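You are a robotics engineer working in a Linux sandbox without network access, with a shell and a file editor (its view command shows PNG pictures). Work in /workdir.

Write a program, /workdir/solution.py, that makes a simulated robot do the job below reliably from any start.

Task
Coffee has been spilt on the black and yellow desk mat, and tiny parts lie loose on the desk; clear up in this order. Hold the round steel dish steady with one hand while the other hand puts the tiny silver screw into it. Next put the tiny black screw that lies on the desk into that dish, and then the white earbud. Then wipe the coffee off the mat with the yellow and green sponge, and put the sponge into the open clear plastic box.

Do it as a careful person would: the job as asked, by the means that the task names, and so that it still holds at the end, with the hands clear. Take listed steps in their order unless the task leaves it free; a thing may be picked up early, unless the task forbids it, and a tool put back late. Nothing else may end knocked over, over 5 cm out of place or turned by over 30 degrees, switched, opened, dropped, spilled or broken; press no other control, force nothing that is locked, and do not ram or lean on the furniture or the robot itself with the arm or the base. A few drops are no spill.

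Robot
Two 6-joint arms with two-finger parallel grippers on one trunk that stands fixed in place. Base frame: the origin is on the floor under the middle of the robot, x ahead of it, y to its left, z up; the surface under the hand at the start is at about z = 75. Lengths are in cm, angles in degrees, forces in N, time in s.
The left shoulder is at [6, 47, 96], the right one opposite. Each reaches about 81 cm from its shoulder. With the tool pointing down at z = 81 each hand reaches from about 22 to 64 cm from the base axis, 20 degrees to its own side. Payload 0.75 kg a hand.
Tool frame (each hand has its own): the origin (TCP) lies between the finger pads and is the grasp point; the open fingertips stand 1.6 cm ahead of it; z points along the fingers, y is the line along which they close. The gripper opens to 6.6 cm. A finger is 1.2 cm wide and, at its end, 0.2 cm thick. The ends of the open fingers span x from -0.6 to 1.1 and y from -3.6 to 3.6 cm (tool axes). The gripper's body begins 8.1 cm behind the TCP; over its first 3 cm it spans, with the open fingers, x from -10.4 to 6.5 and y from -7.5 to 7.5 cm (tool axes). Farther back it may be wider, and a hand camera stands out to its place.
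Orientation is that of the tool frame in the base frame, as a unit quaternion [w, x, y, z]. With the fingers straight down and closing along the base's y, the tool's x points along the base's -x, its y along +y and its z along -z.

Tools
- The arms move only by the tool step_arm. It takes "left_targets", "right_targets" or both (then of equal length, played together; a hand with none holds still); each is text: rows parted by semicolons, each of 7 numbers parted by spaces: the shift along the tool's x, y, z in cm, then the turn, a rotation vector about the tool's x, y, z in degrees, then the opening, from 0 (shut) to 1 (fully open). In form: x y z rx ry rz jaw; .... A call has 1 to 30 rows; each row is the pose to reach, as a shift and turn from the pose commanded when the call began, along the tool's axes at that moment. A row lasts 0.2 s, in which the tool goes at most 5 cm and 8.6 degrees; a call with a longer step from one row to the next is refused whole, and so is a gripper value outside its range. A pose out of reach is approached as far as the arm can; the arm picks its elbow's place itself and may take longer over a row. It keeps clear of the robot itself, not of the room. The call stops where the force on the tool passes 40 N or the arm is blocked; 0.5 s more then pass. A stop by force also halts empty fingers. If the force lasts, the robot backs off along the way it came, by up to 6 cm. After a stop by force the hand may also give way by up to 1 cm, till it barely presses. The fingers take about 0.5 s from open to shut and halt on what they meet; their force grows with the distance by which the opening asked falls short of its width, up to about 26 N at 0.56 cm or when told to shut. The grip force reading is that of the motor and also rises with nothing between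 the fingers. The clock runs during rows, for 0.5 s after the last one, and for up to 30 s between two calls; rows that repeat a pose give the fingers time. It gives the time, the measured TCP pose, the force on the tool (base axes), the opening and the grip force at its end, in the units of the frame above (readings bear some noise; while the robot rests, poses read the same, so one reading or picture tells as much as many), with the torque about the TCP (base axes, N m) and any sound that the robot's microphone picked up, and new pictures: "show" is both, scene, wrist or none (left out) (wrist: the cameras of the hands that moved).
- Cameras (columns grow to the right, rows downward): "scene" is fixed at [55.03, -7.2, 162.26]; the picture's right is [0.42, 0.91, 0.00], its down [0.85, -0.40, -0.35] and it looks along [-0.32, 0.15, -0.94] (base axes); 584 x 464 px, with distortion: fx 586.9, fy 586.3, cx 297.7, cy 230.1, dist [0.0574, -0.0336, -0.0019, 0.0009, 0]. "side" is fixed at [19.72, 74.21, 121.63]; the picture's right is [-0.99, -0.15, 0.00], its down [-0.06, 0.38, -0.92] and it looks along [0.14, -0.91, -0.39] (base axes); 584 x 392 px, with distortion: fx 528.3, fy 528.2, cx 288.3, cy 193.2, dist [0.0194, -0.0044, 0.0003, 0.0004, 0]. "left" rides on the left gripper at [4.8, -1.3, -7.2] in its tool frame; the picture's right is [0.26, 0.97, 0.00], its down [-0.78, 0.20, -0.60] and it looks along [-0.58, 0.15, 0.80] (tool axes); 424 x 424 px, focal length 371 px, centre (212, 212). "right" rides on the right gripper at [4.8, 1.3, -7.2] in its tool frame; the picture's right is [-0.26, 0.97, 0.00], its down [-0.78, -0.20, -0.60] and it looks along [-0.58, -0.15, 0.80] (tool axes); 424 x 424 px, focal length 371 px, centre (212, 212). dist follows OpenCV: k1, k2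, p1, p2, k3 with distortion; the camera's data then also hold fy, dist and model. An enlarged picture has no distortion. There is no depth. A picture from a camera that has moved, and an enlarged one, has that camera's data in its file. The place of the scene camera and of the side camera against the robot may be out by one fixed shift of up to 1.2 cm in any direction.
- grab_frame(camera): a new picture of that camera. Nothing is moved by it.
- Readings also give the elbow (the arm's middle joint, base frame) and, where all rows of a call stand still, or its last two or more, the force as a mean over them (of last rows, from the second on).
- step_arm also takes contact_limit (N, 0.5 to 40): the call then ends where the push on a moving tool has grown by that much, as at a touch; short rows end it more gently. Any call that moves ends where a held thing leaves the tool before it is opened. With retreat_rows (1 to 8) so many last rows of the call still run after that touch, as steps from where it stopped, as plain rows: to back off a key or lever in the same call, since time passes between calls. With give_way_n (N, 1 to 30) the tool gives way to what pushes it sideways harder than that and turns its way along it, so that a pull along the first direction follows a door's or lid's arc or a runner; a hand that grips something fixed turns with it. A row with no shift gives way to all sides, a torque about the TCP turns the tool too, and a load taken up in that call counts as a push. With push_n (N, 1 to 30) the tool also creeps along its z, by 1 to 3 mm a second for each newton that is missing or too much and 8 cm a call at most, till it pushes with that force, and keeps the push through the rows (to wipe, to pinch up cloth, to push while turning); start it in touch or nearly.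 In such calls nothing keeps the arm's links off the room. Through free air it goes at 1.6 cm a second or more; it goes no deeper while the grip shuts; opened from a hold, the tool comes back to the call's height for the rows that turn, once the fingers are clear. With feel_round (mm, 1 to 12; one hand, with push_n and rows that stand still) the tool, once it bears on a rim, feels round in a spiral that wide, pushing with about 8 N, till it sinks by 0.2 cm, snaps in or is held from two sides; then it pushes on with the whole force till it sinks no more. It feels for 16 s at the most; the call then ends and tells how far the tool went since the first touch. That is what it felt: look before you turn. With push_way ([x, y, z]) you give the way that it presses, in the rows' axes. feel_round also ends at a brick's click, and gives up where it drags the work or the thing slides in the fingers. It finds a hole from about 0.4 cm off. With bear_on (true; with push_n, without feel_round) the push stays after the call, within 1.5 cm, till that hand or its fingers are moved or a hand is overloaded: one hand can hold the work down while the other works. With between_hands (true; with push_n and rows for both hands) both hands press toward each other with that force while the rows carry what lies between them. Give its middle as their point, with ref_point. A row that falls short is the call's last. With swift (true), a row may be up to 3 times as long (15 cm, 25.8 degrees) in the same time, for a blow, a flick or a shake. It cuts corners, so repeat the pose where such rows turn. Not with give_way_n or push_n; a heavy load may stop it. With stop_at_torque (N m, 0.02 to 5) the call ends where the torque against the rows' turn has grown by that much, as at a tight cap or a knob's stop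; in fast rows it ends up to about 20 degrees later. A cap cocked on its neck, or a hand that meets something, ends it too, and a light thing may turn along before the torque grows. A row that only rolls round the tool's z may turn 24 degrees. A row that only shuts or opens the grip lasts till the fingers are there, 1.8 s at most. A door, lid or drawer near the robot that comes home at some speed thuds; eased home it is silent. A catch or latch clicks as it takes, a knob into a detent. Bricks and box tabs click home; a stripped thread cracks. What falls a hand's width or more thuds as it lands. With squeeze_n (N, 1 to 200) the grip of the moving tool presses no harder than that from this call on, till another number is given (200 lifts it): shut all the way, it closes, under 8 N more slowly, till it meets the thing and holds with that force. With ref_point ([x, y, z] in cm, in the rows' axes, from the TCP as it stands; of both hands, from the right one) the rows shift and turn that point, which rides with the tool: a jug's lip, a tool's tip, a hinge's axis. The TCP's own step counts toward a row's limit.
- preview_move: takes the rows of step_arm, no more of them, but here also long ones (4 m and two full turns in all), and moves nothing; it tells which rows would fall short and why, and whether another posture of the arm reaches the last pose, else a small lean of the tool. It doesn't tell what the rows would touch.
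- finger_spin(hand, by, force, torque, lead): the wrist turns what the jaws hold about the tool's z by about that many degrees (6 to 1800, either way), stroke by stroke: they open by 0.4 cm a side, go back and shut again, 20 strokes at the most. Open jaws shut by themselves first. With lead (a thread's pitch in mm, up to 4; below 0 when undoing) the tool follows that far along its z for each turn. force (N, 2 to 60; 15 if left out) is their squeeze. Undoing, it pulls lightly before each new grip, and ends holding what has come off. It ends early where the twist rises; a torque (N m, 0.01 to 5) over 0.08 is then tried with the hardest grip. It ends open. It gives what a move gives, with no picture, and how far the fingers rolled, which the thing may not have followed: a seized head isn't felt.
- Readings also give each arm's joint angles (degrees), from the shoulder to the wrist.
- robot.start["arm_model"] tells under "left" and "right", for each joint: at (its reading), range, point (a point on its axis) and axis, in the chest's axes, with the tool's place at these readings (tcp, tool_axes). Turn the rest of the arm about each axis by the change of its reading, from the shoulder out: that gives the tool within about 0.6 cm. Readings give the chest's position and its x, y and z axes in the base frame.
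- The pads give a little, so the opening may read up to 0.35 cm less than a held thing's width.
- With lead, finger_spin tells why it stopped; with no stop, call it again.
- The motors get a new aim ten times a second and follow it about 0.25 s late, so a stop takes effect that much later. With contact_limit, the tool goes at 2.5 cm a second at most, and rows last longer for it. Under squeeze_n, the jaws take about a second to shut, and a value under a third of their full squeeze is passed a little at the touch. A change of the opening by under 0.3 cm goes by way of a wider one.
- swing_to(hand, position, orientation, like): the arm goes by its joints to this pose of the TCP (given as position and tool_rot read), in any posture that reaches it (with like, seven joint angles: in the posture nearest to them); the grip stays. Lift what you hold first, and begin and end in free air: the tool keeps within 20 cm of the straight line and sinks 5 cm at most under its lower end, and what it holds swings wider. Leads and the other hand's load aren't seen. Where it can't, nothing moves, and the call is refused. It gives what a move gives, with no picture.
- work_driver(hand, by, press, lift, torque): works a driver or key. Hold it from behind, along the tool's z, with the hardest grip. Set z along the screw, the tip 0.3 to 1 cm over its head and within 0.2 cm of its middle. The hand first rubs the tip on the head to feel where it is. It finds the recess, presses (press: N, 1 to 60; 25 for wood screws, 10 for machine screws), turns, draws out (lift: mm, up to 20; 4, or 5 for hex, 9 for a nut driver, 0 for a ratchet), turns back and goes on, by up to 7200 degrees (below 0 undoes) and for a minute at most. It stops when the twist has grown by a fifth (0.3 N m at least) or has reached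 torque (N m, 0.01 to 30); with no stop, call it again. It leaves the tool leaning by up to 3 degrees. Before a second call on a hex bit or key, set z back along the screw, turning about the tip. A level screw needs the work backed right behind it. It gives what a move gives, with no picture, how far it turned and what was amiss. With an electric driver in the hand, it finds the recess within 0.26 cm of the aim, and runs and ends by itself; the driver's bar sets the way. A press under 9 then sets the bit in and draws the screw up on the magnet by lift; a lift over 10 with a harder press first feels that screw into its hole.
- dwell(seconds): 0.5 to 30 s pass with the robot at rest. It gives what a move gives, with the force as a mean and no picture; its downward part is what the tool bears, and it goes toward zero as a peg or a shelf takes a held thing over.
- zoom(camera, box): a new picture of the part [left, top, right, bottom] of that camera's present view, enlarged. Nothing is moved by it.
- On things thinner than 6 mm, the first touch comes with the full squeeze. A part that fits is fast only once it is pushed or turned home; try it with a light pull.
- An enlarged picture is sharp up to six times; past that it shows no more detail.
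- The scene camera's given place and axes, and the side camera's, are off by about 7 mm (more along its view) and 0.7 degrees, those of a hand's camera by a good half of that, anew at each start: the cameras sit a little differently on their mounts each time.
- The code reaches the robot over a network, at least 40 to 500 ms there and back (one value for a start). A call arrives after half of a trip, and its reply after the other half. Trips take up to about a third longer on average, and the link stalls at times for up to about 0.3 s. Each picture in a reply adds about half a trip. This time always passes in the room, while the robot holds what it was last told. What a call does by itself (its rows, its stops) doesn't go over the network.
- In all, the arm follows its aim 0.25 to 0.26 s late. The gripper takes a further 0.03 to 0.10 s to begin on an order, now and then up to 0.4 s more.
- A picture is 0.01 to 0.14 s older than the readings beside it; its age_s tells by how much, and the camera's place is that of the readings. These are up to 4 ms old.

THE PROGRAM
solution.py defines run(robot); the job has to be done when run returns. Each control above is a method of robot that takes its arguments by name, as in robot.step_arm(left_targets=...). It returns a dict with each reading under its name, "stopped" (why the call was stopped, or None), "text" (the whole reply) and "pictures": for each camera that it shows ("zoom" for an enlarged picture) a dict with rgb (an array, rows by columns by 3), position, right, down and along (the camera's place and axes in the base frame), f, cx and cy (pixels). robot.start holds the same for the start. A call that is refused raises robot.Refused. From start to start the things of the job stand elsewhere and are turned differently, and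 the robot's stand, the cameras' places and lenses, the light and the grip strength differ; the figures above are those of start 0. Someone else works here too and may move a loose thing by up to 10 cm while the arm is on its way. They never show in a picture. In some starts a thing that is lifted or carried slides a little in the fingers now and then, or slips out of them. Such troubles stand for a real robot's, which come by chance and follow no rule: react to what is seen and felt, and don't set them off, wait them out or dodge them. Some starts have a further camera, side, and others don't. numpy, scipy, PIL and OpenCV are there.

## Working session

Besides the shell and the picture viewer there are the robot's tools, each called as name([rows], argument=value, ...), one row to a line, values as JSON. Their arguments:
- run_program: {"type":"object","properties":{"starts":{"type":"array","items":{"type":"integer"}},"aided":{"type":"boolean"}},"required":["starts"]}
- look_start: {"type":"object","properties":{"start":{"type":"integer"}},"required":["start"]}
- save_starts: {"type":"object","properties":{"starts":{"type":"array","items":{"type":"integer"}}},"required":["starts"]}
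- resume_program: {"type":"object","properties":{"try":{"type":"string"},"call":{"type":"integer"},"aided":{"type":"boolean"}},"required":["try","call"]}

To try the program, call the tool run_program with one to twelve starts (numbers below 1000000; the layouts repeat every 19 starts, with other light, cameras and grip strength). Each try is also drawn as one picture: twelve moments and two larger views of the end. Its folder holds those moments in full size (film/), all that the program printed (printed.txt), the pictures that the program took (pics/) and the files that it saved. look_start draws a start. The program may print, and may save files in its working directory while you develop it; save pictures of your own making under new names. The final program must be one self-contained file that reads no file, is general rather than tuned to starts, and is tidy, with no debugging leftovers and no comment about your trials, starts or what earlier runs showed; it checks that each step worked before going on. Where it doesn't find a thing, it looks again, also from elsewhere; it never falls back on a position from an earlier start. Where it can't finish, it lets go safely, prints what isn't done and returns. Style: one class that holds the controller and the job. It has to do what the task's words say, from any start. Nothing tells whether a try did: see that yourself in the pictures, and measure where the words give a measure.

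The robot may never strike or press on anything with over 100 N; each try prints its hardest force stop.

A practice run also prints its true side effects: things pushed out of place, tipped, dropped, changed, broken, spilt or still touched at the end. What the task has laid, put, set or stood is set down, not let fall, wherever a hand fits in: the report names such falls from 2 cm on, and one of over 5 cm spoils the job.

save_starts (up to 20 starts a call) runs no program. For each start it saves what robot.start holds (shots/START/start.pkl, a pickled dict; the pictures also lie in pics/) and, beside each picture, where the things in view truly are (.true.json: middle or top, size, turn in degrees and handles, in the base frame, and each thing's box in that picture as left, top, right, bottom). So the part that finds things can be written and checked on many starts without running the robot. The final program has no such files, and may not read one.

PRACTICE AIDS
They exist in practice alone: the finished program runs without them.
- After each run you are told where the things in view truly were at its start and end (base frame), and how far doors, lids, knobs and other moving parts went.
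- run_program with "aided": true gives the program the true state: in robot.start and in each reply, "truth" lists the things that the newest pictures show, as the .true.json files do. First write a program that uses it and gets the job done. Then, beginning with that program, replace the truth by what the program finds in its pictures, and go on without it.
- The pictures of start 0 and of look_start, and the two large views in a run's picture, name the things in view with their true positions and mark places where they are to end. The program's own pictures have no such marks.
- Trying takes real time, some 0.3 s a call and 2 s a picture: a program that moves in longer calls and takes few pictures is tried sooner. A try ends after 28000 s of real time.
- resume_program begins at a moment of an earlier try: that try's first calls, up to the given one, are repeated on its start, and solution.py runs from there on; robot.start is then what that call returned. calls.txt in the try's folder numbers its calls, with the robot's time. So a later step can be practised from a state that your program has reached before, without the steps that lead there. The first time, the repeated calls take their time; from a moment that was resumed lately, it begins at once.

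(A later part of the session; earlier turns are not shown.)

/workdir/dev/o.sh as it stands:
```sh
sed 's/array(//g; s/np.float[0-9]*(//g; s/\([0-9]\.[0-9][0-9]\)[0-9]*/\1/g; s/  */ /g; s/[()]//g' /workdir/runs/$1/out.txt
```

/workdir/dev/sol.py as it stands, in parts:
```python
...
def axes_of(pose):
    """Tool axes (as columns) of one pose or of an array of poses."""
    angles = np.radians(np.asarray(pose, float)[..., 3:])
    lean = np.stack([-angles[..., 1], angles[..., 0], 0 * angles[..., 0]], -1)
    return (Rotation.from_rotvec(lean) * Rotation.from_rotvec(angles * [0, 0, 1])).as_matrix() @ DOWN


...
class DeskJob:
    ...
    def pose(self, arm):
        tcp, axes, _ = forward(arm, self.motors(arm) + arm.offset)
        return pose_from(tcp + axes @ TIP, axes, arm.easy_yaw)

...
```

```bash
cd /workdir; cat src/n_steps.py | head -230
```

```text
    # -------- the map of the desk

    def survey(self):
        """Look the desk over with all cameras and map what is on it."""
        tours = [self.tour(arm) for arm in self.arms]
        tiles = self.scene_tiles()
        if not self.calibrated:
            self.wood = {views[0].camera: wood_hue(views) for views in (tiles, *tours)}
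            self.calibrate([self.placed(tile) for tile in tiles], tours)
        self.chart([self.placed(view) for view in tiles + tours[0] + tours[1]])

    def chart(self, views):
        found = {"dish": find_rim(views, WORK_AREA, DISH), "box": find_rim(views, WORK_AREA, BOX),
                 "sponge": find_sponge(views, WORK_AREA)}
        views = [without(view, filter(None, found.values())) for view in views]
        self.coffee = find_coffee(views, self.wiped or WORK_AREA)
        for name in self.loose:
            if name == "earbud":
                found[name] = find_earbud(views, WORK_AREA)
            else:
                found[name] = find_screw(views, WORK_AREA, black=name == "black screw")
            views = [without(view, filter(None, [found[name]])) for view in views]
        self.things = {name: thing for name, thing in found.items() if thing}
        print("chart", {n: (t.place, round(t.yaw), round(t.score, 2)) for n, t in self.things.items()}, self.coffee is not None and (self.coffee.mean(0), len(self.coffee)))  #DEV

    def thing(self, name):
        if name not in self.things:
            raise Setback(f"the {name} is not in sight")
        return self.things[name]

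    def look_at(self, place, radius, *arms):
        return [self.scene_close_up(around(place, radius)), *map(self.hand_view, arms)]

    def has_moved(self, name, views):
        """Whether the views clearly show the dish or the box in a new place, which is then mapped."""
        thing = self.thing(name)
        found = find_rim(views, around(thing.place, 19), thing.shape)
        print("follow", name, found and (found.place - thing.place, round(found.yaw - thing.yaw), found.score))  #DEV
        if found and found.score > 0.55 and 0.6 < length(found.place - thing.place) < 12:
            self.things[name] = found
        return self.things[name] is not thing

    def confirmed(self, name, seen):
        """A thing as the hand over it sees it. Unseen, it counts only once a second survey has found it there."""
        thing = self.thing(name)
        print("seen", seen and (seen.place - thing.place, round(seen.yaw - thing.yaw), seen.score, seen.shade))  #DEV
        if seen and length(seen.place - thing.place) < 1.2 and abs(np.sin(np.radians(seen.yaw - thing.yaw))) < 0.5:
            return seen
        if length(thing.place - self.doubted) < 0.6:
            return thing
        self.doubted = thing.place
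        raise Setback(f"the {name} is not seen where it was")

    # -------- planning

    def choose(self, arm, poses, costs, opening, ignore=(), balls=NO_BALLS):
        """The cheapest of the poses that is in reach and has room, and its cost."""
        poses[:, 5] = (poses[:, 5] - arm.easy_yaw + 180) % 360 - 180 + arm.easy_yaw
        twist = abs(poses[:, 5] - arm.easy_yaw)
        costs = np.where((stretch(arm, poses) < REACH - 0.6) & (twist < 125), costs + (twist / 100) ** 2, np.inf)
        best = None, np.inf
        for batch in np.array_split(np.argsort(costs), len(costs) // 400 + 1):
            if costs[batch[0]] >= best[1]:
                break
            body = arm_at(arm, poses[batch], opening)
            bulky = body[:, body[0, :, 3] > 0]
            backed = bulky - 7 * at_level(axes_of(poses[batch])[:, None, :, 2], 0)
            hard = np.min([(bulky[..., 2] - bulky[..., 3]).min(1) - DESK - 3, gap_to_balls(body, balls),
                           gap_to_balls(backed, balls)], 0)
            room = np.min([hard, *(gap_to_thing(body, thing) + SPONGE_GIVE * (thing.shape is SPONGE)
                                   for name, thing in self.things.items() if name not in ignore)], 0)
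            total = np.where((hard > -0.3) & (room > -1), costs[batch] + 16 * np.maximum(0.8 - room, 0) ** 2, np.inf)
            if total.min() < best[1]:
                best = poses[batch[np.argmin(total)]], total.min()
        return best

    def plan_pick(self, arm, name, balls=NO_BALLS):
        """Pose, cost and opening for gripping a part that lies on the desk."""
        part, plans = self.thing(name), []
        for opening, extra in ((3.4, 1.0), (4.4, 0.0)) if part.shape is EARBUD else ((1.3, 1.0), (2.0, 0.0)):
            if part.shape is EARBUD:
                poses = poses_from([part.place], [DESK + EARBUD_RADIUS], leans(40, 4), range(0, 360, 20))
                poses[:, :3] += 0.65 * axes_of(poses)[..., 2]
                poses[:, 2] = np.maximum(poses[:, 2], resting_on(poses, opening, DESK + 0.2)[:, 2])
                costs, ease = extra, (20, 14)
            else:
                skews = np.add.outer([0, 180], range(-30, 31, 10)).ravel()
                poses = poses_from([part.place + 0.5 * heading(part.yaw)], [DESK + 0.3], leans(32, 4), part.yaw + skews)
                poses[:, :3] += 0.3 * axes_of(poses)[..., 2]
                poses = resting_on(poses, opening, DESK)
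                costs, ease = extra + (((poses[:, 5] - part.yaw + 90) % 180 - 90) / 20) ** 2, (14, 10)
            costs = costs + ((np.degrees(np.arcsin(axes_of(poses)[:, 2, :2])) / ease) ** 2).sum(1)
            plans.append((*self.choose(arm, poses, costs, opening, [name], balls), opening))
        return min(plans, key=lambda plan: plan[1])

    def plan_drop(self, arm, yaw, opening, balls=NO_BALLS):
        """Pose and cost for letting a part go just over the floor of the dish."""
        dish = self.thing("dish")
        spots = np.vstack([[0, 0], 2.6 * heading(np.arange(0, 360, 45))])
        poses = poses_from(dish.place + spots, [DISH_FLOOR], leans(42, 7), yaw + np.arange(-120, 121, 30))
        poses = resting_on(poses, opening, DISH_FLOOR + 0.45)
        offsets = poses[:, :2] - dish.place
        costs = (length(poses[:, 3:5]) / 25) ** 2 + (length(offsets) / 4) ** 2 + ((poses[:, 5] - yaw) / 150) ** 2
        costs += ~shows_over_rim(self.scene, dish, poses[:, :2])
        for spot in self.spots.values():
            costs += np.maximum(2.6 - length(offsets - spot), 0) ** 2
        ring = heading(np.arange(0, 360, 5))
        wall = np.vstack([at_level(dish.place + radius * ring, z) for radius, z in ((7.3, DISH.top), (6.6, DISH_FLOOR + 1))])
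        return self.choose(arm, poses, costs, opening, ["dish"], np.vstack([at_level(wall, 0.8), balls]))

    def plan_holds(self, arm):
        """Poses and costs for pinching the rim of the dish at various places on the arm's side."""
        for way in arm.side * np.array([90, 120, 60, 150, 30]):
            rim = self.thing("dish").place + 7.25 * heading(way)
            poses = poses_from([rim], [DISH.top - 0.1], [RIM_LEAN * heading(way)], [way - 90, way + 90])
            poses[:, :3] += axes_of(poses)[..., 2]
            pose, cost = self.choose(arm, poses, abs(heading(way)[0]), RIM_OPENING, ["dish"])
            if pose is not None:
                yield pose, cost

    def plan_stowing(self, name, steadied):
        """Choose the hand that takes the part, its poses, and where the other hand holds the dish."""
        best = SimpleNamespace(cost=np.inf)
        for least, arm in sorted(((self.plan_pick(arm, name)[1], arm) for arm in self.arms), key=lambda pair: pair[0]):
            helper = self.other(arm)
            for hold, hold_cost in self.plan_holds(helper) if steadied else [(None, 0)]:
                if least + hold_cost >= best.cost:
                    continue
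                balls = arm_at(helper, hold, RIM_OPENING) + [0, 0, 0, 1.3] if steadied else NO_BALLS
                pick, pick_cost, opening = self.plan_pick(arm, name, balls)
                drop, drop_cost = (None, np.inf) if pick is None else self.plan_drop(arm, pick[5], opening, balls)
                if hold_cost + pick_cost + drop_cost >= best.cost:
                    continue
                over_pick, over_drop = backed_to(pick, HOVER), backed_to(drop, HOVER)
                busy = swept_by(arm, [arm.home, at_height(over_pick, CRUISE), pick, over_pick, over_drop, drop,
                                      at_height(over_drop, CRUISE + 2), arm.home], opening)
                if gap_to_balls(busy, balls) > -0.8:
                    best = SimpleNamespace(cost=hold_cost + pick_cost + drop_cost, arm=arm, pick=pick, opening=opening,
                                           drop=drop, hold=hold, busy=busy)
        if best.cost == np.inf:
            raise Setback(f"neither hand can bring the {name} to the dish")
        print("plan", name, best.arm.name, best.pick, best.opening, best.drop, best.hold, round(best.cost, 1))  #DEV
        return best

    def watch(self, arm, place, busy):
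        """Have the idle hand keep a place in view, from beside the space that the other arm needs."""
        ways, distances, tilts = poses_from(range(0, 360, 10), [30, 35, 40, 45], [0, 10, 20, 30]).T
        poses = np.c_[np.zeros((len(ways), 3)), -tilts[:, None] * heading(ways), ways]
        axes = axes_of(poses)
        eye = at_level(place, DESK + 3) - distances[:, None] * (axes @ arm.camera_axes @ [0, -0.22, 1])
        poses[:, :3] = eye - axes @ (arm.camera_place - TIP)
        aside = (poses[:, 0] > 24) & ((poses[:, 1] - place[1]) * arm.side > 0)
        costs = np.where(aside, (distances - 30) / 10 + tilts / 15, np.inf)
        pose = self.choose(arm, poses, costs, OPEN, (), busy + [0, 0, 0, 3])[0]
        print("watch", pose)  #DEV
        self.move(arm, arm.home if pose is None else pose, opening=OPEN)

    # -------- the small parts

    def holds(self, arm):
        least, most = arm.hold.widths
        return least <= self.width(arm) <= most and self.force(arm) > 1.5

    def carry(self, arm, *path, speed=1.3, free=True):
        for pose in path:
            for _ in range(4):
                arrived = self.move(arm, pose, speed=speed, free=free)
                print("carry", self.pose(arm), self.width(arm), self.reading[arm.name + "_grasp_force"], self.reading["stopped"])  #DEV
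                if not self.holds(arm):
                    raise Setback(f"the {arm.hold.name} is not in the fingers")
                if arrived:
                    break

    def hold_dish(self, arm, pose):
        self.hover(arm, pose, RIM_OPENING)
        if self.has_moved("dish", self.look_at(self.thing("dish").place, 19, arm)):
            raise Setback("the dish has been moved")
        self.descend(arm, pose)
        arm.hold = SimpleNamespace(name="dish", pose=pose, opening=RIM_OPENING, widths=(0.05, 1.2))
        self.grip(arm, 0.0, squeeze=7)
        print("dish", self.pose(arm) - pose, self.width(arm), self.force(arm))  #DEV
        if not self.holds(arm):
            raise Setback("the fingers missed the rim of the dish")

    def pick_up(self, arm, name, pose, opening):
        part = self.thing(name)
        self.hover(arm, pose, opening)
        view = without(self.hand_view(arm), [thing for thing in self.things.values() if thing is not part])
        area = around(part.place, 5)
        if part.shape is EARBUD:
            pose = shifted(pose, *(self.confirmed(name, find_earbud([view], area)).place - part.place))
            self.descend(arm, pose)
            arm.hold = SimpleNamespace(name=name, pose=shifted(pose, z=0.2), opening=opening, widths=(0.6, 3.0))
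            self.grip(arm, 0.0, squeeze=12)
        else:
            seen = min(screws_in(view, area), key=lambda screw: length(screw.place - part.place), default=None)
            skid = 0.2 * heading(bearing(pose[:2] - arm.shoulder[:2]))      # of the fingertips, as they bear down
            pose = shifted(pose, *(self.confirmed(name, seen).place - part.place - skid))
            self.descend(arm, shifted(pose, z=-PRELOAD - 0.08 * self.setbacks))
            print("touch", self.pose(arm) - pose)  #DEV
            self.hand_view(arm)  #DEV
            arm.hold = SimpleNamespace(name=name, pose=shifted(pose, z=0.2), opening=opening, widths=(0.06, 1.7))
            self.pinch(arm, pose[2] - resting_on(pose, 0.3, DESK)[2])
        print("gripped", self.pose(arm) - pose, self.width(arm), self.force(arm))  #DEV
        if not self.holds(arm):
            raise Setback(f"the fingers missed the {name}")
        del self.things[name]

    def set_into_dish(self, arm, pose):
        helper, opening = self.other(arm), arm.hold.opening
        for _ in range(4):
            for height in (DISH.top + 1.8, HOVER + 0.8):
                path = [backed_to(self.pose(arm), height), backed_to(pose, height)]
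                if "box" not in self.things or gap_to_thing(swept_by(arm, path, opening), self.things["box"]) > 0.5:
                    break
            self.carry(arm, *path)
            if helper.hold and not self.holds(helper):
                raise Setback("the dish is no longer held")
            if helper.hold or not self.has_moved("dish", self.look_at(self.thing("dish").place, 19, helper)):
                break
            pose = self.plan_drop(arm, pose[5], opening)[0]
            if pose is None:
                raise Setback("the dish has been moved out of reach")
            self.watch(helper, pose[:2], swept_by(arm, [path[-1], backed_to(pose, HOVER), pose], opening))
        self.carry(arm, backed_to(pose, pose[2] + 1.3), speed=1.0)
        self.carry(arm, pose, speed=0.6, free=False)
        self.spots[arm.hold.name] = pose[:2] - self.thing("dish").place
        arm.hold = None
        self.grip(arm, self.width(arm) + 1.0)
```

```bash
cd /workdir; cat src/n_steps.py | tail -n +231; cd dev; cat tail_log.py tail_job.py build.py
```

```text
    def dish_clutter(self):
        views = self.look_at(self.thing("dish").place, 9)
        self.has_moved("dish", views)
        print("clutter", clutter_in(views[0], self.thing("dish")))  #DEV
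        return clutter_in(views[0], self.thing("dish"))

    def stow(self, name, steadied=False):
        """Put a part into the dish. It is in once the dish shows it, or once it was let go there and is off the desk."""
        left_in_dish = name in self.spots and name not in self.things
        if name in self.things:
            self.spots.pop(name, None)
            self.clutter = min(self.clutter, self.dish_clutter())
            plan = self.plan_stowing(name, steadied)
            if steadied:
                self.hold_dish(self.other(plan.arm), plan.hold)
            else:
                self.watch(self.other(plan.arm), self.thing("dish").place, plan.busy)
            self.pick_up(plan.arm, name, plan.pick, plan.opening)
            self.set_into_dish(plan.arm, plan.drop)
            self.clear_hands()
        if not left_in_dish and self.dish_clutter() < self.clutter + 0.6:
            raise Setback(f"the {name} is not in sight")
        self.loose.remove(name)
        self.clutter = np.inf

    # -------- the sponge

    def take_sponge(self, arm, yaw):
        """The sponge is as wide as the open hand: one finger goes down first and nudges it in under the other."""
        sponge = self.thing("sponge")
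        self.hover(arm, np.r_[sponge.place - 4 * heading(yaw), DESK, 0, 0, yaw], OPEN, HOVER + 2.5)
        seen = self.confirmed("sponge", find_sponge([self.hand_view(arm)], around(sponge.place, 12)))
        yaw = aligned(yaw, seen.yaw)
        middle = seen.place + SPONGE_OFFSET * heading(yaw)
        del self.things["sponge"]

        def tilted(side, angle, out, z):
            across = side * heading(yaw + 90)
            reach, rise = OPEN / 2 * heading(angle)
            return np.r_[middle + across * (OPEN / 2 + out - reach), z + rise, across * angle, yaw]

        def way_in(side):
            brink = SPONGE.top - 0.6
            stages = (14, 0.6, brink), (14, -0.2, brink), (0, -0.7, brink), (0, -1.0, SPONGE_GRIP)
            return np.array([tilted(side, *stage) for stage in stages])

        def room(side):
            gaps = [gap_to_thing(hand_at(way_in(side), OPEN), thing).min() for thing in self.things.values()]
            liking = 0.1 * heading(yaw + 90)[1] * side * arm.side * (-1) ** self.setbacks
            return min(*gaps, 1.0, REACH - stretch(arm, way_in(side)).max()) + liking

        first, *rest = way_in(max((-1, 1), key=room))
        print("room", room(-1), room(1))  #DEV
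        self.move(arm, at_height(first, HOVER + 0.8), speed=1.3)
        self.move(arm, shifted(first, z=1.5), speed=1.0)
        self.move(arm, first, speed=0.6)
        self.move(arm, *rest, speed=0.6)
        arm.hold = SimpleNamespace(name="sponge", pose=shifted(rest[-1], z=1.8), opening=OPEN, widths=(3.0, 5.5))
        self.grip(arm, 4.0)
        self.carry(arm, shifted(rest[-1], z=2.5))

    def wipe(self, arm, depth):
        centre = (self.coffee.min(0) + self.coffee.max(0)) / 2
        near, far = (np.r_[centre + [SPONGE_OFFSET, side * arm.side * STROKE], SPONGE_GRIP - depth, 0, 0, 0]
                     for side in (-1, 1))
        height = max(self.pose(arm)[2], near[2] + 2.6)
        path = swept_by(arm, [self.pose(arm), at_height(near, height)], OPEN)
        if any(gap_to_thing(path[path[:, 2] < height + 1], thing) < 3 for thing in self.things.values()):
            height = max(height, BOX.top + 3)
            self.carry(arm, at_height(self.pose(arm), height))
        self.carry(arm, at_height(near, height), shifted(near, z=1.4))
        self.wiped = self.wiped or around(centre, 9)
        self.carry(arm, near, far, near, far, near, speed=0.8, free=False)

    def over_box(self, arm):
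        """The pose for letting the sponge go: any deeper, and the open fingers would jam in the rim."""
        box = self.thing("box")
        yaw = aligned(arm.easy_yaw, box.yaw)
        return np.r_[box.place + SPONGE_OFFSET * heading(yaw), BOX.top - 0.1, -20 * heading(yaw), yaw]

    def bring_to_box(self, arm):
        height = BOX.top + 4.2
        level = at_height(self.over_box(arm) * [1, 1, 1, 0, 0, 1], height)
        self.carry(arm, at_height(self.pose(arm), height), level)

    def inspect_mat(self, arm):
        """Look for coffee that is left."""
        helper, middle = self.other(arm), self.coffee.mean(0)
        views = self.look_at(middle, 14, helper)
        print("cover", [in_sight(v, at_level(self.coffee, MAT)).mean() for v in views])  #DEV
        if np.any([in_sight(view, at_level(self.coffee, MAT)) for view in views], 0).mean() < 0.9:
            raise Setback("the wiped place is hidden by the arm")
        self.coffee = find_coffee(views, self.wiped)
        print("coffee", self.coffee is not None and (self.coffee.mean(0), len(self.coffee)))  #DEV

    def set_into_box(self, arm):
        for _ in range(4):
            if not self.has_moved("box", self.look_at(self.thing("box").place, 19, self.other(arm))):
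                break
            self.bring_to_box(arm)
        pose = self.over_box(arm)
        self.carry(arm, shifted(pose, z=1.5), pose, speed=0.8)
        arm.hold.pose = pose
        self.let_go(arm)

    def inspect_box(self, arm):
        box = self.thing("box")
        pose = self.over_box(arm)
        self.hover(arm, at_height(shifted(pose, *(-3 * heading(pose[5]))) * [1, 1, 1, 0, 0, 1], CRUISE), OPEN, CRUISE)
        seen = find_sponge([self.hand_view(arm)], around(box.place, 12))
        print("boxed", seen and (seen.place - box.place, round(seen.yaw - box.yaw), seen.score))  #DEV
        if not seen or not lies_in(seen, box):
            raise Setback("the sponge does not lie in the box")

    def mop_up(self):
        arm, box, sponge = self.left, self.thing("box"), self.thing("sponge")
        if self.coffee is None and not self.wiped:
            raise Setback("the coffee is not in sight")
        if not lies_in(sponge, box):
            yaw = aligned(arm.easy_yaw, sponge.yaw)
            spill = sponge.place if self.coffee is None else self.coffee.mean(0)
            stops = [np.r_[sponge.place + shift * heading(yaw), z, lean * heading(yaw + 90), yaw]
                     for shift, z, lean in ((-4, CRUISE, 0), (1, HOVER, 14), (1, HOVER, -14), (1, SPONGE_GRIP, 0))]
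            stops += [np.r_[spill, HOVER, 0, 0, 0], at_height(self.over_box(arm), CRUISE) * [1, 1, 1, 0, 0, 1]]
            self.watch(self.other(arm), (box.place + spill) / 2, swept_by(arm, stops, OPEN))
            self.take_sponge(arm, yaw)
            for depth in (0.2, 0.4, 0.6, 0.8):
                if self.coffee is not None:
                    self.wipe(arm, depth)
                self.bring_to_box(arm)
                if self.coffee is not None:
                    self.inspect_mat(arm)
                if self.coffee is None:
                    break
            else:
                raise Setback("coffee is left on the mat")
            self.set_into_box(arm)
            self.inspect_box(arm)
            self.clear_hands()
        if self.coffee is not None:
            raise Setback("coffee is left on the mat")

    # -------- the whole job

    def let_go(self, arm):
        """Open the hand. The sponge may cling to the open fingers, so they feel for it and open again."""
        hold = arm.hold
        self.grip(arm, hold.opening)
        for _ in range(5 if hold.name == "sponge" else 0):
            print("let go", self.pose(arm) - hold.pose, self.width(arm))  #DEV
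            self.grip(arm, 4.5)
            if not self.holds(arm):
                break
            self.move(arm, shifted(self.pose(arm), z=0.3), speed=0.6)
            self.grip(arm, OPEN)
        arm.hold = None

    def clear_hands(self):
        """Put back what a hand still holds and park both arms; the hand on the dish goes last."""
        for arm in sorted(self.arms, key=lambda arm: bool(arm.hold) and arm.hold.name == "dish"):
            if arm.hold and not self.holds(arm):
                arm.hold = None
            if arm.hold:
                here, home = self.pose(arm), arm.hold.pose
                if length((here - home)[:2]) > 2:
                    height = max(here[2], HOVER + 2 * (arm.hold.name == "sponge"))
                    self.move(arm, backed_to(here, height), backed_to(home, height), speed=1.3)
                if arm.hold.name != "dish":
                    self.descend(arm, home)
                self.let_go(arm)
            self.park(arm)

    def attempt(self, step):
        """Try a step till it has worked, each time from a fresh map of the desk."""
        for self.setbacks in range(ATTEMPTS):
            try:
                if self.setbacks or not self.calibrated:
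                    self.clear_hands()
                    self.survey()
                step()
                return True
            except Setback as setback:
                print("Setback:", setback)
        return False

    def run(self):
        steps = {"put the silver screw into the steadied dish": lambda: self.stow("silver screw", steadied=True),
                 "put the black screw into the dish": lambda: self.stow("black screw"),
                 "put the earbud into the dish": lambda: self.stow("earbud"),
                 "wipe up the coffee and put the sponge into the box": self.mop_up}
        for text, step in list(steps.items()):
            if not self.attempt(step):
                break
            del steps[text]
        for _ in range(3):
            try:
                self.clear_hands()
                break
            except Setback as setback:
                print("Setback:", setback)
        print("Not done: " + "; ".join(steps) if steps else "The desk is cleared.")


def run(robot):
    DeskJob(robot).run()


import pickle, sys, traceback, zlib
class Logged:
    def __init__(s, r):
        s.r = r; s.start = r.start; s.Refused = r.Refused; s.log = [('start', {}, r.start)]
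    def __getattr__(s, n):
        def f(**k):
            try: r = getattr(s.r, n)(**k)
            except s.Refused as e:
                s.log.append((n, k, {'refused': str(e)})); raise
            s.log.append((n, k, r)); return r
        return f
def run(robot):
    import builtins
    L = Logged(robot); out = open('out.txt', 'w'); old = builtins.print
    np.set_printoptions(precision=2, suppress=True, linewidth=170)
    def pr(*a, **k): old('[%d]' % (len(L.log) - 1), *a, file=out, flush=True)
    builtins.print = pr
    try: main(L)
    except Exception: pr(traceback.format_exc()); old('CRASH')
    finally:
        builtins.print = old; pickle.dump(L.log, open('log.pkl', 'wb'))
def snap(j,p,cam='side',r=45):
    if cam not in j.robot.start['pictures']: return
    v=make_view(j.robot.start['pictures'][cam]); u=project(v,np.array(p[:3],float)); h,w=v.rgb.shape[:2]
    u=np.clip(u,r,[w-r,h-r])
    j.robot.zoom(camera=cam,box=[int(x) for x in (*(u-r),*(u+r))])
def main(robot):
    DeskJob(robot).run()
import glob,sys
src=''.join(open(f).read() for f in sorted(glob.glob('/workdir/src/[a-y]_*.py')))
open('/workdir/dev/sol.py','w').write(src)
if len(sys.argv)==1: src=''.join(l for l in src.splitlines(True) if not l.rstrip().endswith('#DEV'))
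for t in sys.argv[1:]: src+=open('/workdir/dev/'+t).read()
open('/workdir/solution.py','w').write(src)
```

```bash
cd /workdir/dev; sh o.sh 031_start103 | cut -c1-220 | head -120
```

```text
[58] chart {'dish': [40.92, -3.42], 1, 0.74, 'box': [49.57, 11.65], 91, 0.68, 'sponge': [34.6 , 13.47], 151, 0.9, 'earbud': [ 39.79, -18.28], 0, 4.9, 'black screw': [43.12, 6.38], 149, 5.88, 'silver screw': [31.21, 3.93]
[59] follow dish [0.01, 0.01], 1, 0.78
[59] clutter 0.0
[59] plan silver screw left [ 30.9 4.3 75.08 0. 4. -51.64] 2.0 [ 40.92 -3.42 77.38 7. 28. -51.64] [ 40.92 -10.32 78.06 0. -20. 0. ] 1.8
[63] follow dish [0.02, 0.01], 1, 0.74
[66] dish [ 0.16 0.08 0.07 0.14 -0.35 0.57] 0.42 6.6
[69] seen [ 0.04, -0.04], -2, 0.94, 0.01
[71] touch [ 0.09 0.04 0.12 -0.26 0.39 -0.01]
[74] gripped [ 0.45 0.06 0.08 -0.8 0.61 0.01] 0.5 28.9
[75] carry [ 31.11 4.98 80.83 -0.9 4.62 -51.6 ] 0.5 28.3 None
[76] carry [ 41.31 -1.5 80.75 7.37 27.7 -51.88] 0.5 28.4 None
[77] carry [ 41.14 -2.68 78.67 6.9 27.92 -51.52] 0.5 29.0 None
[78] carry [ 41.01 -3.54 77.31 6.54 28.44 -51.66] 0.5 28.4 None
[86] follow dish [0.14, 0.03], 1, 0.78
[86] clutter 1.68
[87] follow dish [0.14, 0.03], 3, 0.78
[87] clutter 1.69
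[87] plan black screw left [ 42.77 6.56 75.43 -16. 16. -10.81] 2.0 [ 39.08 -1.58 76.91 0. 7. -40.81] None 5.2
[87] watch [ 31.5 -14.26 99.52 -5. -8.66 60. ]
[91] seen [-0.01, 0.02], 1, 1.09, -1.00
[93] touch [-0.03 -0.14 0.18 -0.26 0.33 -0.06]
[96] gripped [ 0.16 -0.83 0.2 -0.39 1.25 -0.45] 0.0 22.9
[96] Setback: the fingers missed the black screw
[155] chart {'dish': [41.06, -3.38], 1, 0.75, 'box': [49.55, 11.71], 91, 0.69, 'sponge': [34.59, 13.54], 151, 0.89, 'earbud': [ 39.77, -18.3 ], 0, 4.01, 'black screw': [43.49, 5.82], 195, 4.8} [37.28, 26.95], 1103
[156] follow dish [0.01, 0.01], 1, 0.79
[156] clutter 1.67
[156] plan black screw left [ 43.09 5.57 75.49 -16. 24. -5.49] 1.3 [ 41.06 -0.78 76.88 0. 7. -35.49] None 9.7
[156] watch [ 28.5 -10.35 99.52 -7.66 -6.43 40. ]
[160] seen [-0. , 0.08], 3, 1.00, -1.21
[162] touch [ 0.16 -0.21 0.17 -0.45 0.31 -0.2 ]
[165] gripped [ 0.22 -0.59 -0.12 -0.74 0.73 0.04] 0.0 22.7
[165] Setback: the fingers missed the black screw
[224] chart {'dish': [41.06, -3.4 ], 1, 0.73, 'box': [49.57, 11.63], 91, 0.7, 'sponge': [34.62, 13.48], 151, 0.88, 'earbud': [ 39.76, -18.33], 0, 4.84, 'black screw': [43.85, 4.95], 224, 4.21} [37.29, 26.97], 1131
[225] follow dish [0.01, 0.02], -1, 0.78
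[225] clutter 1.67
[225] plan black screw left [ 43.61 4.55 75.45 -24. 12. 73.55] 1.3 [ 39.22 -1.56 76.84 -7. 0. -16.45] None 18.5
[225] watch [ 36.46 -16.89 93.08 -3.47 -19.7 80. ]
[229] seen None
[229] Setback: the black screw is not seen where it was
[287] chart {'dish': [41.05, -3.38], 1, 0.74, 'box': [49.56, 11.7 ], 91, 0.71, 'sponge': [34.6, 13.5], 151, 0.9, 'earbud': [ 39.73, -18.21], 0, 4.99, 'black screw': [43.83, 4.99], 223, 4.18} [37.28, 26.92], 1111
[288] follow dish [0.02, 0.01], 1, 0.78
[288] clutter 1.71
[288] plan black screw left [ 43.59 4.58 75.45 -24. 12. 73.47] 1.3 [ 41.05 -0.78 76.88 0. 7. -16.53] None 18.8
[288] watch [ 35.69 -14.83 106.3 -0. -0. 80. ]
[292] seen None
[294] touch [ 0.18 -0.21 0.15 -0.67 0.51 -0.3 ]
[297] gripped [ 0.56 -0.37 -0.07 -1.02 0.81 -0.05] 0.0 22.9
[297] Setback: the fingers missed the black screw
[356] chart {'dish': [41.06, -3.39], 1, 0.76, 'box': [49.53, 11.68], 91, 0.66, 'sponge': [34.6 , 13.53], 151, 0.88, 'earbud': [ 39.79, -18.3 ], 0, 4.14, 'black screw': [45.87, 4.35], -84, 0.97} [37.3 , 26.97], 1109
[357] follow dish [0.01, 0.02], 1, 0.78
[357] clutter 1.70
[357] plan black screw left [ 45.92 3.83 75.07 0. 4. -114. ] 2.0 [ 41.06 -0.79 76.89 0. 7. -54. ] None 20.6
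[357] watch [ 28.5 -10.36 99.52 -7.66 -6.43 40. ]
[361] seen None
[361] Setback: the black screw is not seen where it was
[419] chart {'dish': [41.08, -3.4 ], 2, 0.72, 'box': [49.58, 11.63], 91, 0.7, 'sponge': [34.6 , 13.48], 151, 0.87, 'earbud': [ 39.76, -18.27], 0, 3.42, 'black screw': [45.9 , 4.31], -84, 1.93} [37.29, 26.89], 1106
[420] follow dish [-0.01, 0.03], -2, 0.78
[420] clutter 1.67
[420] plan black screw left [ 45.97 3.79 75.13 -4. 4. -114. ] 2.0 [ 41.08 -0.8 76.89 0. 7. -54. ] None 24.1
[420] watch [ 28.53 -10.36 99.52 -7.66 -6.43 40. ]
[424] seen None
[426] touch [ 0.62 -0.18 0.17 -1.07 0.55 -0.06]
[429] gripped [ 0.71 -0.29 0.07 -1.27 0.96 0.37] 0.46 29.2
[430] carry [ 45.76 4.31 82.32 -5.11 4.82 -114. ] 0.46 28.9 None
[431] carry [ 41.22 -0.02 82.95 -0.12 6.95 -53.87] 0.48 29.0 None
[433] follow dish [ 0.03, -0.46], 0, 0.68
[434] carry [ 41.08 -0.67 78.24 -0.34 7.06 -53.91] 0.46 28.6 None
[435] carry [ 41.12 -0.91 76.96 -0.01 7.28 -53.76] 0.46 28.9 None
[441] follow dish [-0.02, -0.44], 0, 0.79
[441] clutter 4.05
[442] follow dish [-0.02, -0.45], 0, 0.79
[442] clutter 4.04
[442] plan earbud right [ 39.76 -18.27 75.45 0. 0. 40. ] 4.4 [39.24 -5.24 76.75 0. 0. 40. ] None 0.4
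[442] watch [ 38.61 10.2 93.47 0. 20. -90. ]
[446] seen [0.02, 0.06], 0, 0.84, 0.0
[449] gripped [-0.01 0.02 0.17 0.12 0.17 0.15] 2.22 10.3
[450] carry [ 39.87 -18.09 81.11 -0.01 0.11 40.36] 2.22 10.6 None
[451] carry [39.32 -5.4 80.58 0.34 0.47 40.07] 2.22 11.0 None
[453] follow dish [-0.03, -0.48], -4, 0.63
[454] carry [39.21 -5.2 77.99 0.1 0.09 39.77] 2.22 10.8 None
[455] carry [39.25 -5.23 76.89 -0.04 0.07 39.8 ] 2.22 10.6 None
[460] follow dish [-0.02, -0.43], 0, 0.77
[460] clutter 8.95
[460] watch [ 24.63 2.82 104.08 -12.86 -15.32 50. ]
[464] seen [-0.07, 0.13], 0, 0.86, 0.0
[464] room 0.91 1.08
[470] carry [ 35.13 12.09 78.82 0.23 0.21 -29.19] 4.18 5.9 None
[471] carry [38.45 23.83 78.96 -0.12 0.38 0.08] 4.18 5.6 None
[472] carry [38.41 23.82 77.31 -0.06 0.05 0.18] 4.18 5.6 None
[473] carry [38.44 23.87 76.31 0.01 0.13 -0.21] 4.19 7.1 None
[474] carry [38.69 29.53 76.6 -0.66 0.47 -0.3 ] 4.18 6.3 None
[475] carry [38.66 23.97 76.36 -0.09 -0.1 -0.1 ] 4.19 6.2 None
[476] carry [38.72 29.54 76.6 -0.43 0.5 -0.31] 4.18 6.7 None
[477] carry [38.68 24. 76.37 0.02 -0.08 0. ] 4.19 6.9 None
[478] carry [38.56 23.91 85.31 -0.1 0.14 -0.32] 4.18 6.6 None
[479] carry [ 49.63 10.56 84.66 0.4 -0.55 -88.75] 4.18 5.9 None
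[481] cover [0.0, 1.0]
[481] coffee False
[483] follow box None
[484] carry [ 49.67 10.5 82.2 -0.01 19.73 -89.33] 4.18 6.2 None
[485] carry [ 49.68 10.48 81.04 -0.35 20.09 -89.06] 4.16 6.2 None
[486] let go [ 0.08 0.05 0.14 -0.06 0.1 0.1 ] 6.56
[490] boxed [ 0.2 , -0.27], 5, 0.74
[492] The desk is cleared.
```

```bash
cd /workdir/dev; cat pics.py; cat calls.py; python3 calls.py 031_start103 88 97 'case screw,parts box' | cut -c1-260; python3 pics.py 4 400 031_start103:91,94,160,163,292,295,424,427
```

```text
from replay import *
# pics.py cols size RUN:calls RUN:calls ...
ims=[]; S=int(sys.argv[2])
for a in sys.argv[3:]:
    run,c=a.split(':'); L=load(run)
    for i in eval('['+c+']'):
        if i>=len(L): continue
        for n,p in (L[i][2].get('pictures') or {}).items():
            im=np.array(p['rgb']); im=cv2.resize(im,None,fx=S/max(im.shape),fy=S/max(im.shape),interpolation=cv2.INTER_AREA)
            cv2.putText(im,str(i),(3,16),0,.55,(255,0,0),2); ims.append(im)
mosaic(ims,int(sys.argv[1])); print(len(ims))
from replay import *
L=load(sys.argv[1]); names=sys.argv[4].split(',') if len(sys.argv)>4 else []
for i in range(int(sys.argv[2]),min(len(L),int(sys.argv[3])+1)):
    n,k,r=L[i]
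    a='left' if 'left_targets' in k else 'right' if 'right_targets' in k else None
    o=f'{i} {n[:4]} {k.get("camera") or a or ""}'
    if a and 'refused' not in r: o+=f' {r[a+"_position"]} F{r[a+"_force"]} w{r[a+"_grip_width"]} g{r[a+"_grasp_force"]} {(r["stopped"] or "")[:40]}'
    if a:
      for t in r.get('truth') or []:
        if t['name'] in names: o+=f' | {t["name"][:5]} {t["centre"]} {t.get("yaw")} t{t.get("tilt")}'
    s=[l for l in r.get('text','').split('\n') if 'sound' in l.lower() or 'thud' in l]
    print(o,*s)
88 step right [31.99, -15.29, 100.2] F[-7.5, -12.2, -5.1] w6.59 g0.0  | case  [41.8, -4.3, 76.6] -40.0 t104 | case  [43.3, 5.8, 75.3] -31.0 t1 | parts [50.0, 11.0, 78.0] -90.0 t0
89 step left [40.41, 7.51, 87.64] F[-10.7, 13.6, 2.5] w1.98 g0.1  | case  [41.8, -4.3, 76.6] -40.0 t104 | case  [43.3, 5.8, 75.3] -31.0 t1 | parts [50.0, 11.0, 78.0] -90.0 t0
90 step left [40.55, 7.26, 83.51] F[3.5, -2.5, 6.3] w1.98 g0.1  | case  [41.8, -4.3, 76.6] -40.0 t104 | case  [43.3, 5.8, 75.3] -31.0 t1 | parts [50.0, 11.0, 78.0] -90.0 t0
91 grab left
92 step left [41.66, 5.91, 77.96] F[-10.7, 11.7, 5.8] w1.98 g0.1  | case  [41.8, -4.3, 76.6] -40.0 t104 | case  [43.3, 5.8, 75.3] -31.0 t1 | parts [50.0, 11.0, 78.0] -90.0 t0
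93 step left [41.99, 5.26, 77.11] F[-13.1, 16.0, 12.8] w2.02 g1.0  | case  [41.8, -4.3, 76.6] -40.0 t104 | case  [43.3, 5.8, 75.3] -31.0 t1 | parts [50.0, 11.0, 78.0] -90.0 t0
94 grab left
95 step left [42.13, 4.57, 77.14] F[-3.6, 2.0, 8.6] w0.0 g23.0  | case  [41.8, -4.3, 76.6] -40.0 t104 | case  [43.7, 5.2, 75.2] 21.0 t104 | parts [50.0, 11.0, 78.0] -90.0 t0
96 step left [42.14, 4.6, 77.12] F[-1.0, -0.2, 8.7] w0.0 g22.9  | case  [41.8, -4.3, 76.6] -40.0 t104 | case  [43.7, 5.2, 75.2] 20.0 t109 | parts [50.0, 11.0, 78.0] -90.0 t0
97 step left [40.24, 6.79, 84.03] F[8.0, -12.7, -8.1] w0.0 g23.1  | case  [41.8, -4.3, 76.6] -40.0 t104 | case  [43.7, 5.2, 75.2] 17.0 t133 | parts [50.0, 11.0, 78.0] -90.0 t0
8
```

View /workdir/view/a.png

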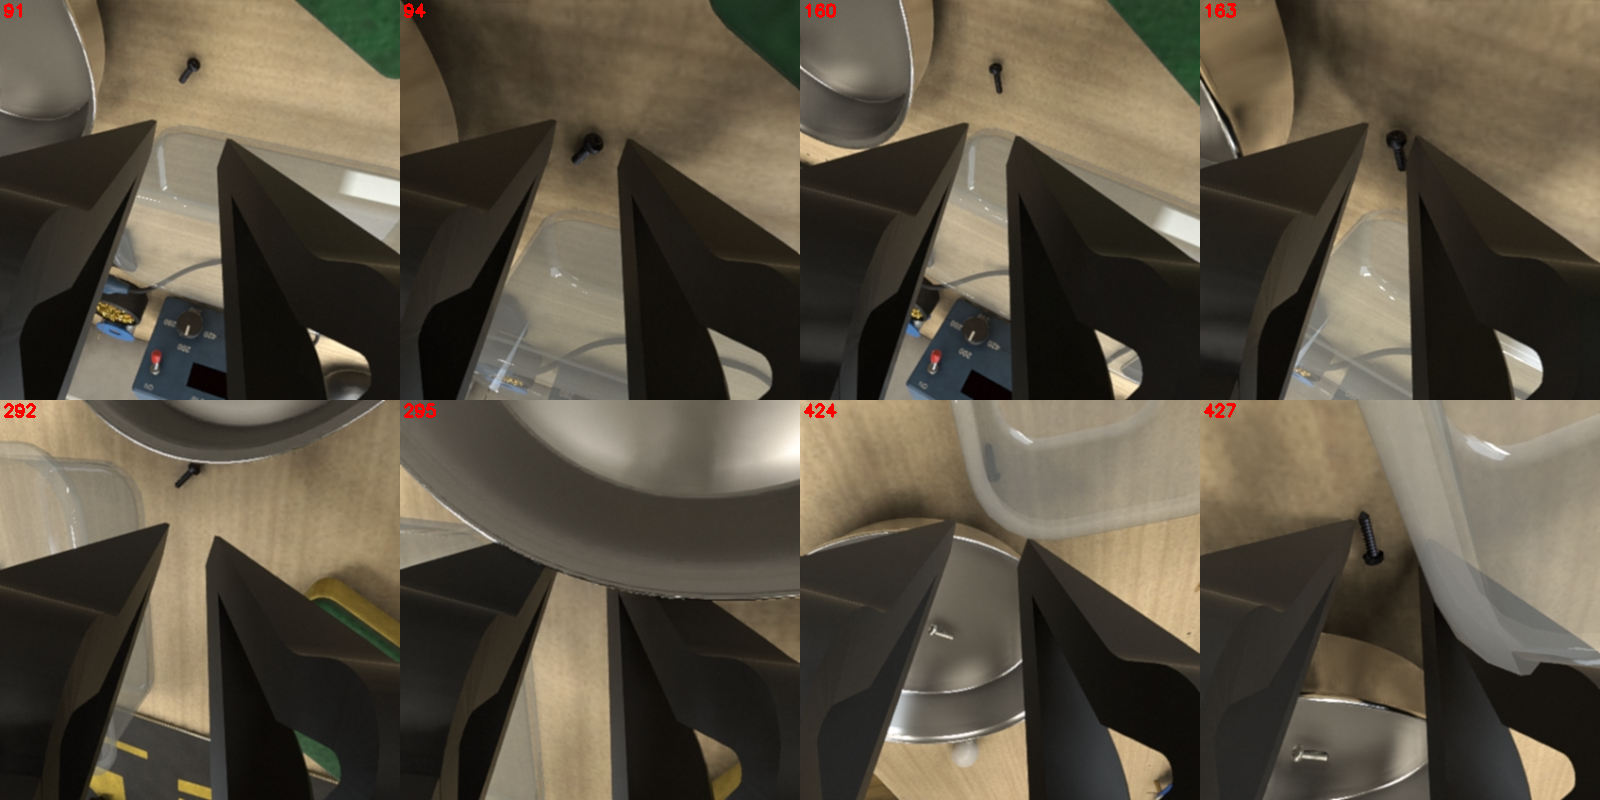

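```bash
cd /workdir/dev; cat > st.py <<'EOF'
import sys,glob,re,subprocess,os
import numpy as np
from sol import axes_of
rows=[]
for pat in sys.argv[1:]:
  for d in sorted(glob.glob('/workdir/runs/'+pat)):
    run=os.path.basename(d)
    if not os.path.exists(d+'/out.txt'): continue
    txt=subprocess.run(['sh','o.sh',run],capture_output=True,text=True).stdout.split('\n')
    chart=None
    num=lambda s:[float(x) for x in re.findall(r'-?\d+\.?\d*',s)]
    for l in txt:
        w=l.split(' ',2)
        if len(w)<3: continue
        if w[1]=='chart': chart=l
        if w[1]=='plan':
            name=' '.join(w[2].split()[:2]); n=num(w[2]); pose=np.array(n[:6]); op=n[6]; touch=None
        if w[1]=='touch': touch=np.array(num(w[2])[:6])
        if w[1]=='gripped' and 'screw' in name:
            n=num(w[2]); g=np.array(n[:6])
            m=re.search("'"+name+"': \[([^\]]*)\], (-?\d+)",chart or '')
            skew=(pose[5]-float(m.group(2))+180)%360-180 if m else np.nan
            A=axes_of(pose); lx,ly=np.degrees(np.arcsin(A[2,:2]))
            d3=(g-touch)[:3]
            print(f'{run:14s} {name[:5]} lx{lx:5.0f} ly{ly:5.0f} skew{skew:5.0f} op{op} touch z{touch[2]:5.2f} creep x{d3@A[:,0]:5.2f} y{d3@A[:,1]:5.2f} dz{d3[2]:5.2f} w{n[6]:.2f}', 'MISS' if n[6]<0.06 else '')
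EOF
python3 st.py '02[6-9]_*' '03*'; for r in 104 124; do sh o.sh 031_start$r | grep -B4 Setback | cut -c1-200; done
```

```text
031_start103   silve lx   -3 ly   -2 skew -180 op2.0 touch z 0.12 creep x-0.21 y 0.30 dz-0.04 w0.50 
031_start103   black lx  -19 ly  -12 skew -160 op2.0 touch z 0.18 creep x-0.28 y-0.62 dz 0.02 w0.00 MISS
031_start103   black lx  -18 ly  -22 skew  160 op1.3 touch z 0.17 creep x 0.02 y-0.23 dz-0.29 w0.00 MISS
031_start103   black lx    5 ly  -26 skew -150 op1.3 touch z 0.15 creep x 0.02 y-0.27 dz-0.22 w0.00 MISS
031_start103   black lx   -2 ly    5 skew  -30 op2.0 touch z 0.17 creep x-0.06 y 0.12 dz-0.10 w0.46 
031_start104   silve lx    0 ly    4 skew   10 op2.0 touch z-0.07 creep x-0.08 y 0.41 dz-0.07 w0.44 
031_start104   black lx   -5 ly   -3 skew  160 op2.0 touch z 0.21 creep x 0.10 y-0.15 dz-0.34 w0.48 
031_start105   silve lx    6 ly    7 skew  150 op2.0 touch z 0.01 creep x-0.04 y-0.21 dz-0.09 w0.49 
031_start105   black lx  -16 ly    2 skew   -0 op2.0 touch z 0.07 creep x-0.23 y-0.24 dz-0.02 w0.51 
031_start106   silve lx    0 ly    0 skew  180 op2.0 touch z 0.05 creep x-0.07 y-0.34 dz-0.03 w0.50 
031_start106   black lx    1 ly  -16 skew -170 op1.3 touch z 0.01 creep x-0.08 y-0.46 dz-0.08 w0.50 
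031_start108   silve lx    0 ly    0 skew   -0 op2.0 touch z-0.09 creep x-0.04 y 0.24 dz 0.00 w0.50 
031_start108   black lx    0 ly    0 skew  180 op2.0 touch z-0.11 creep x-0.05 y-0.27 dz 0.02 w0.50 
031_start109   silve lx   -4 ly    1 skew  180 op2.0 touch z-0.09 creep x-0.18 y-0.05 dz 0.04 w0.47 
031_start109   black lx    0 ly    0 skew    0 op2.0 touch z 0.04 creep x-0.19 y 0.01 dz-0.01 w0.50 
031_start110   silve lx   -8 ly    3 skew    0 op1.3 touch z-0.07 creep x-0.26 y-0.10 dz-0.01 w0.49 
031_start110   black lx   -5 ly  -11 skew   10 op1.3 touch z-0.09 creep x-0.20 y-0.32 dz-0.05 w0.49 
031_start117   silve lx   -2 ly   -3 skew   -0 op2.0 touch z 0.03 creep x-0.40 y 0.05 dz-0.02 w0.48 
031_start117   black lx   -9 ly    0 skew -170 op2.0 touch z 0.06 creep x-0.40 y-0.19 dz-0.01 w0.51 
031_start124   silve lx    6 ly    7 skew  150 op2.0 touch z 0.01 creep x 0.05 y-0.06 dz-0.08 w0.45 
031_start124   black lx  -16 ly    1 skew   -0 op2.0 touch z 0.06 creep x-0.26 y-0.18 dz-0.01 w0.49 
031_start145   silve lx   -3 ly   -3 skew  180 op2.0 touch z-0.02 creep x-0.34 y-0.08 dz-0.02 w0.49 
031_start145   black lx   -3 ly    5 skew  180 op2.0 touch z 0.08 creep x-0.11 y 0.30 dz-0.04 w0.47 
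[87] clutter 2.09
[87] plan black screw left [ 42.18 6.03 75.1 4. 4. -108.26] 2.0 [ 39.79 -2.08 76.84 0. 7. -78.26] None 2.8
[87] watch [ 37.68 -16.58 99.44 -1.74 -9.85 80. ]
[91] seen None
[91] Setback: the black screw is not seen where it was
[127] follow dish [0.11, 0.05], 0, 0.77
[127] clutter 12.06
[127] watch [ 37.23 -0.57 100.77 -3.47 -19.7 80. ]
[131] seen [0.48, 2.35], -11, 0.72, 0.0
[131] Setback: the sponge is not seen where it was/workdir/dev/st.py:21: SyntaxWarning: invalid escape sequence '\['
  m=re.search("'"+name+"': \[([^\]]*)\], (-?\d+)",chart or '')
```

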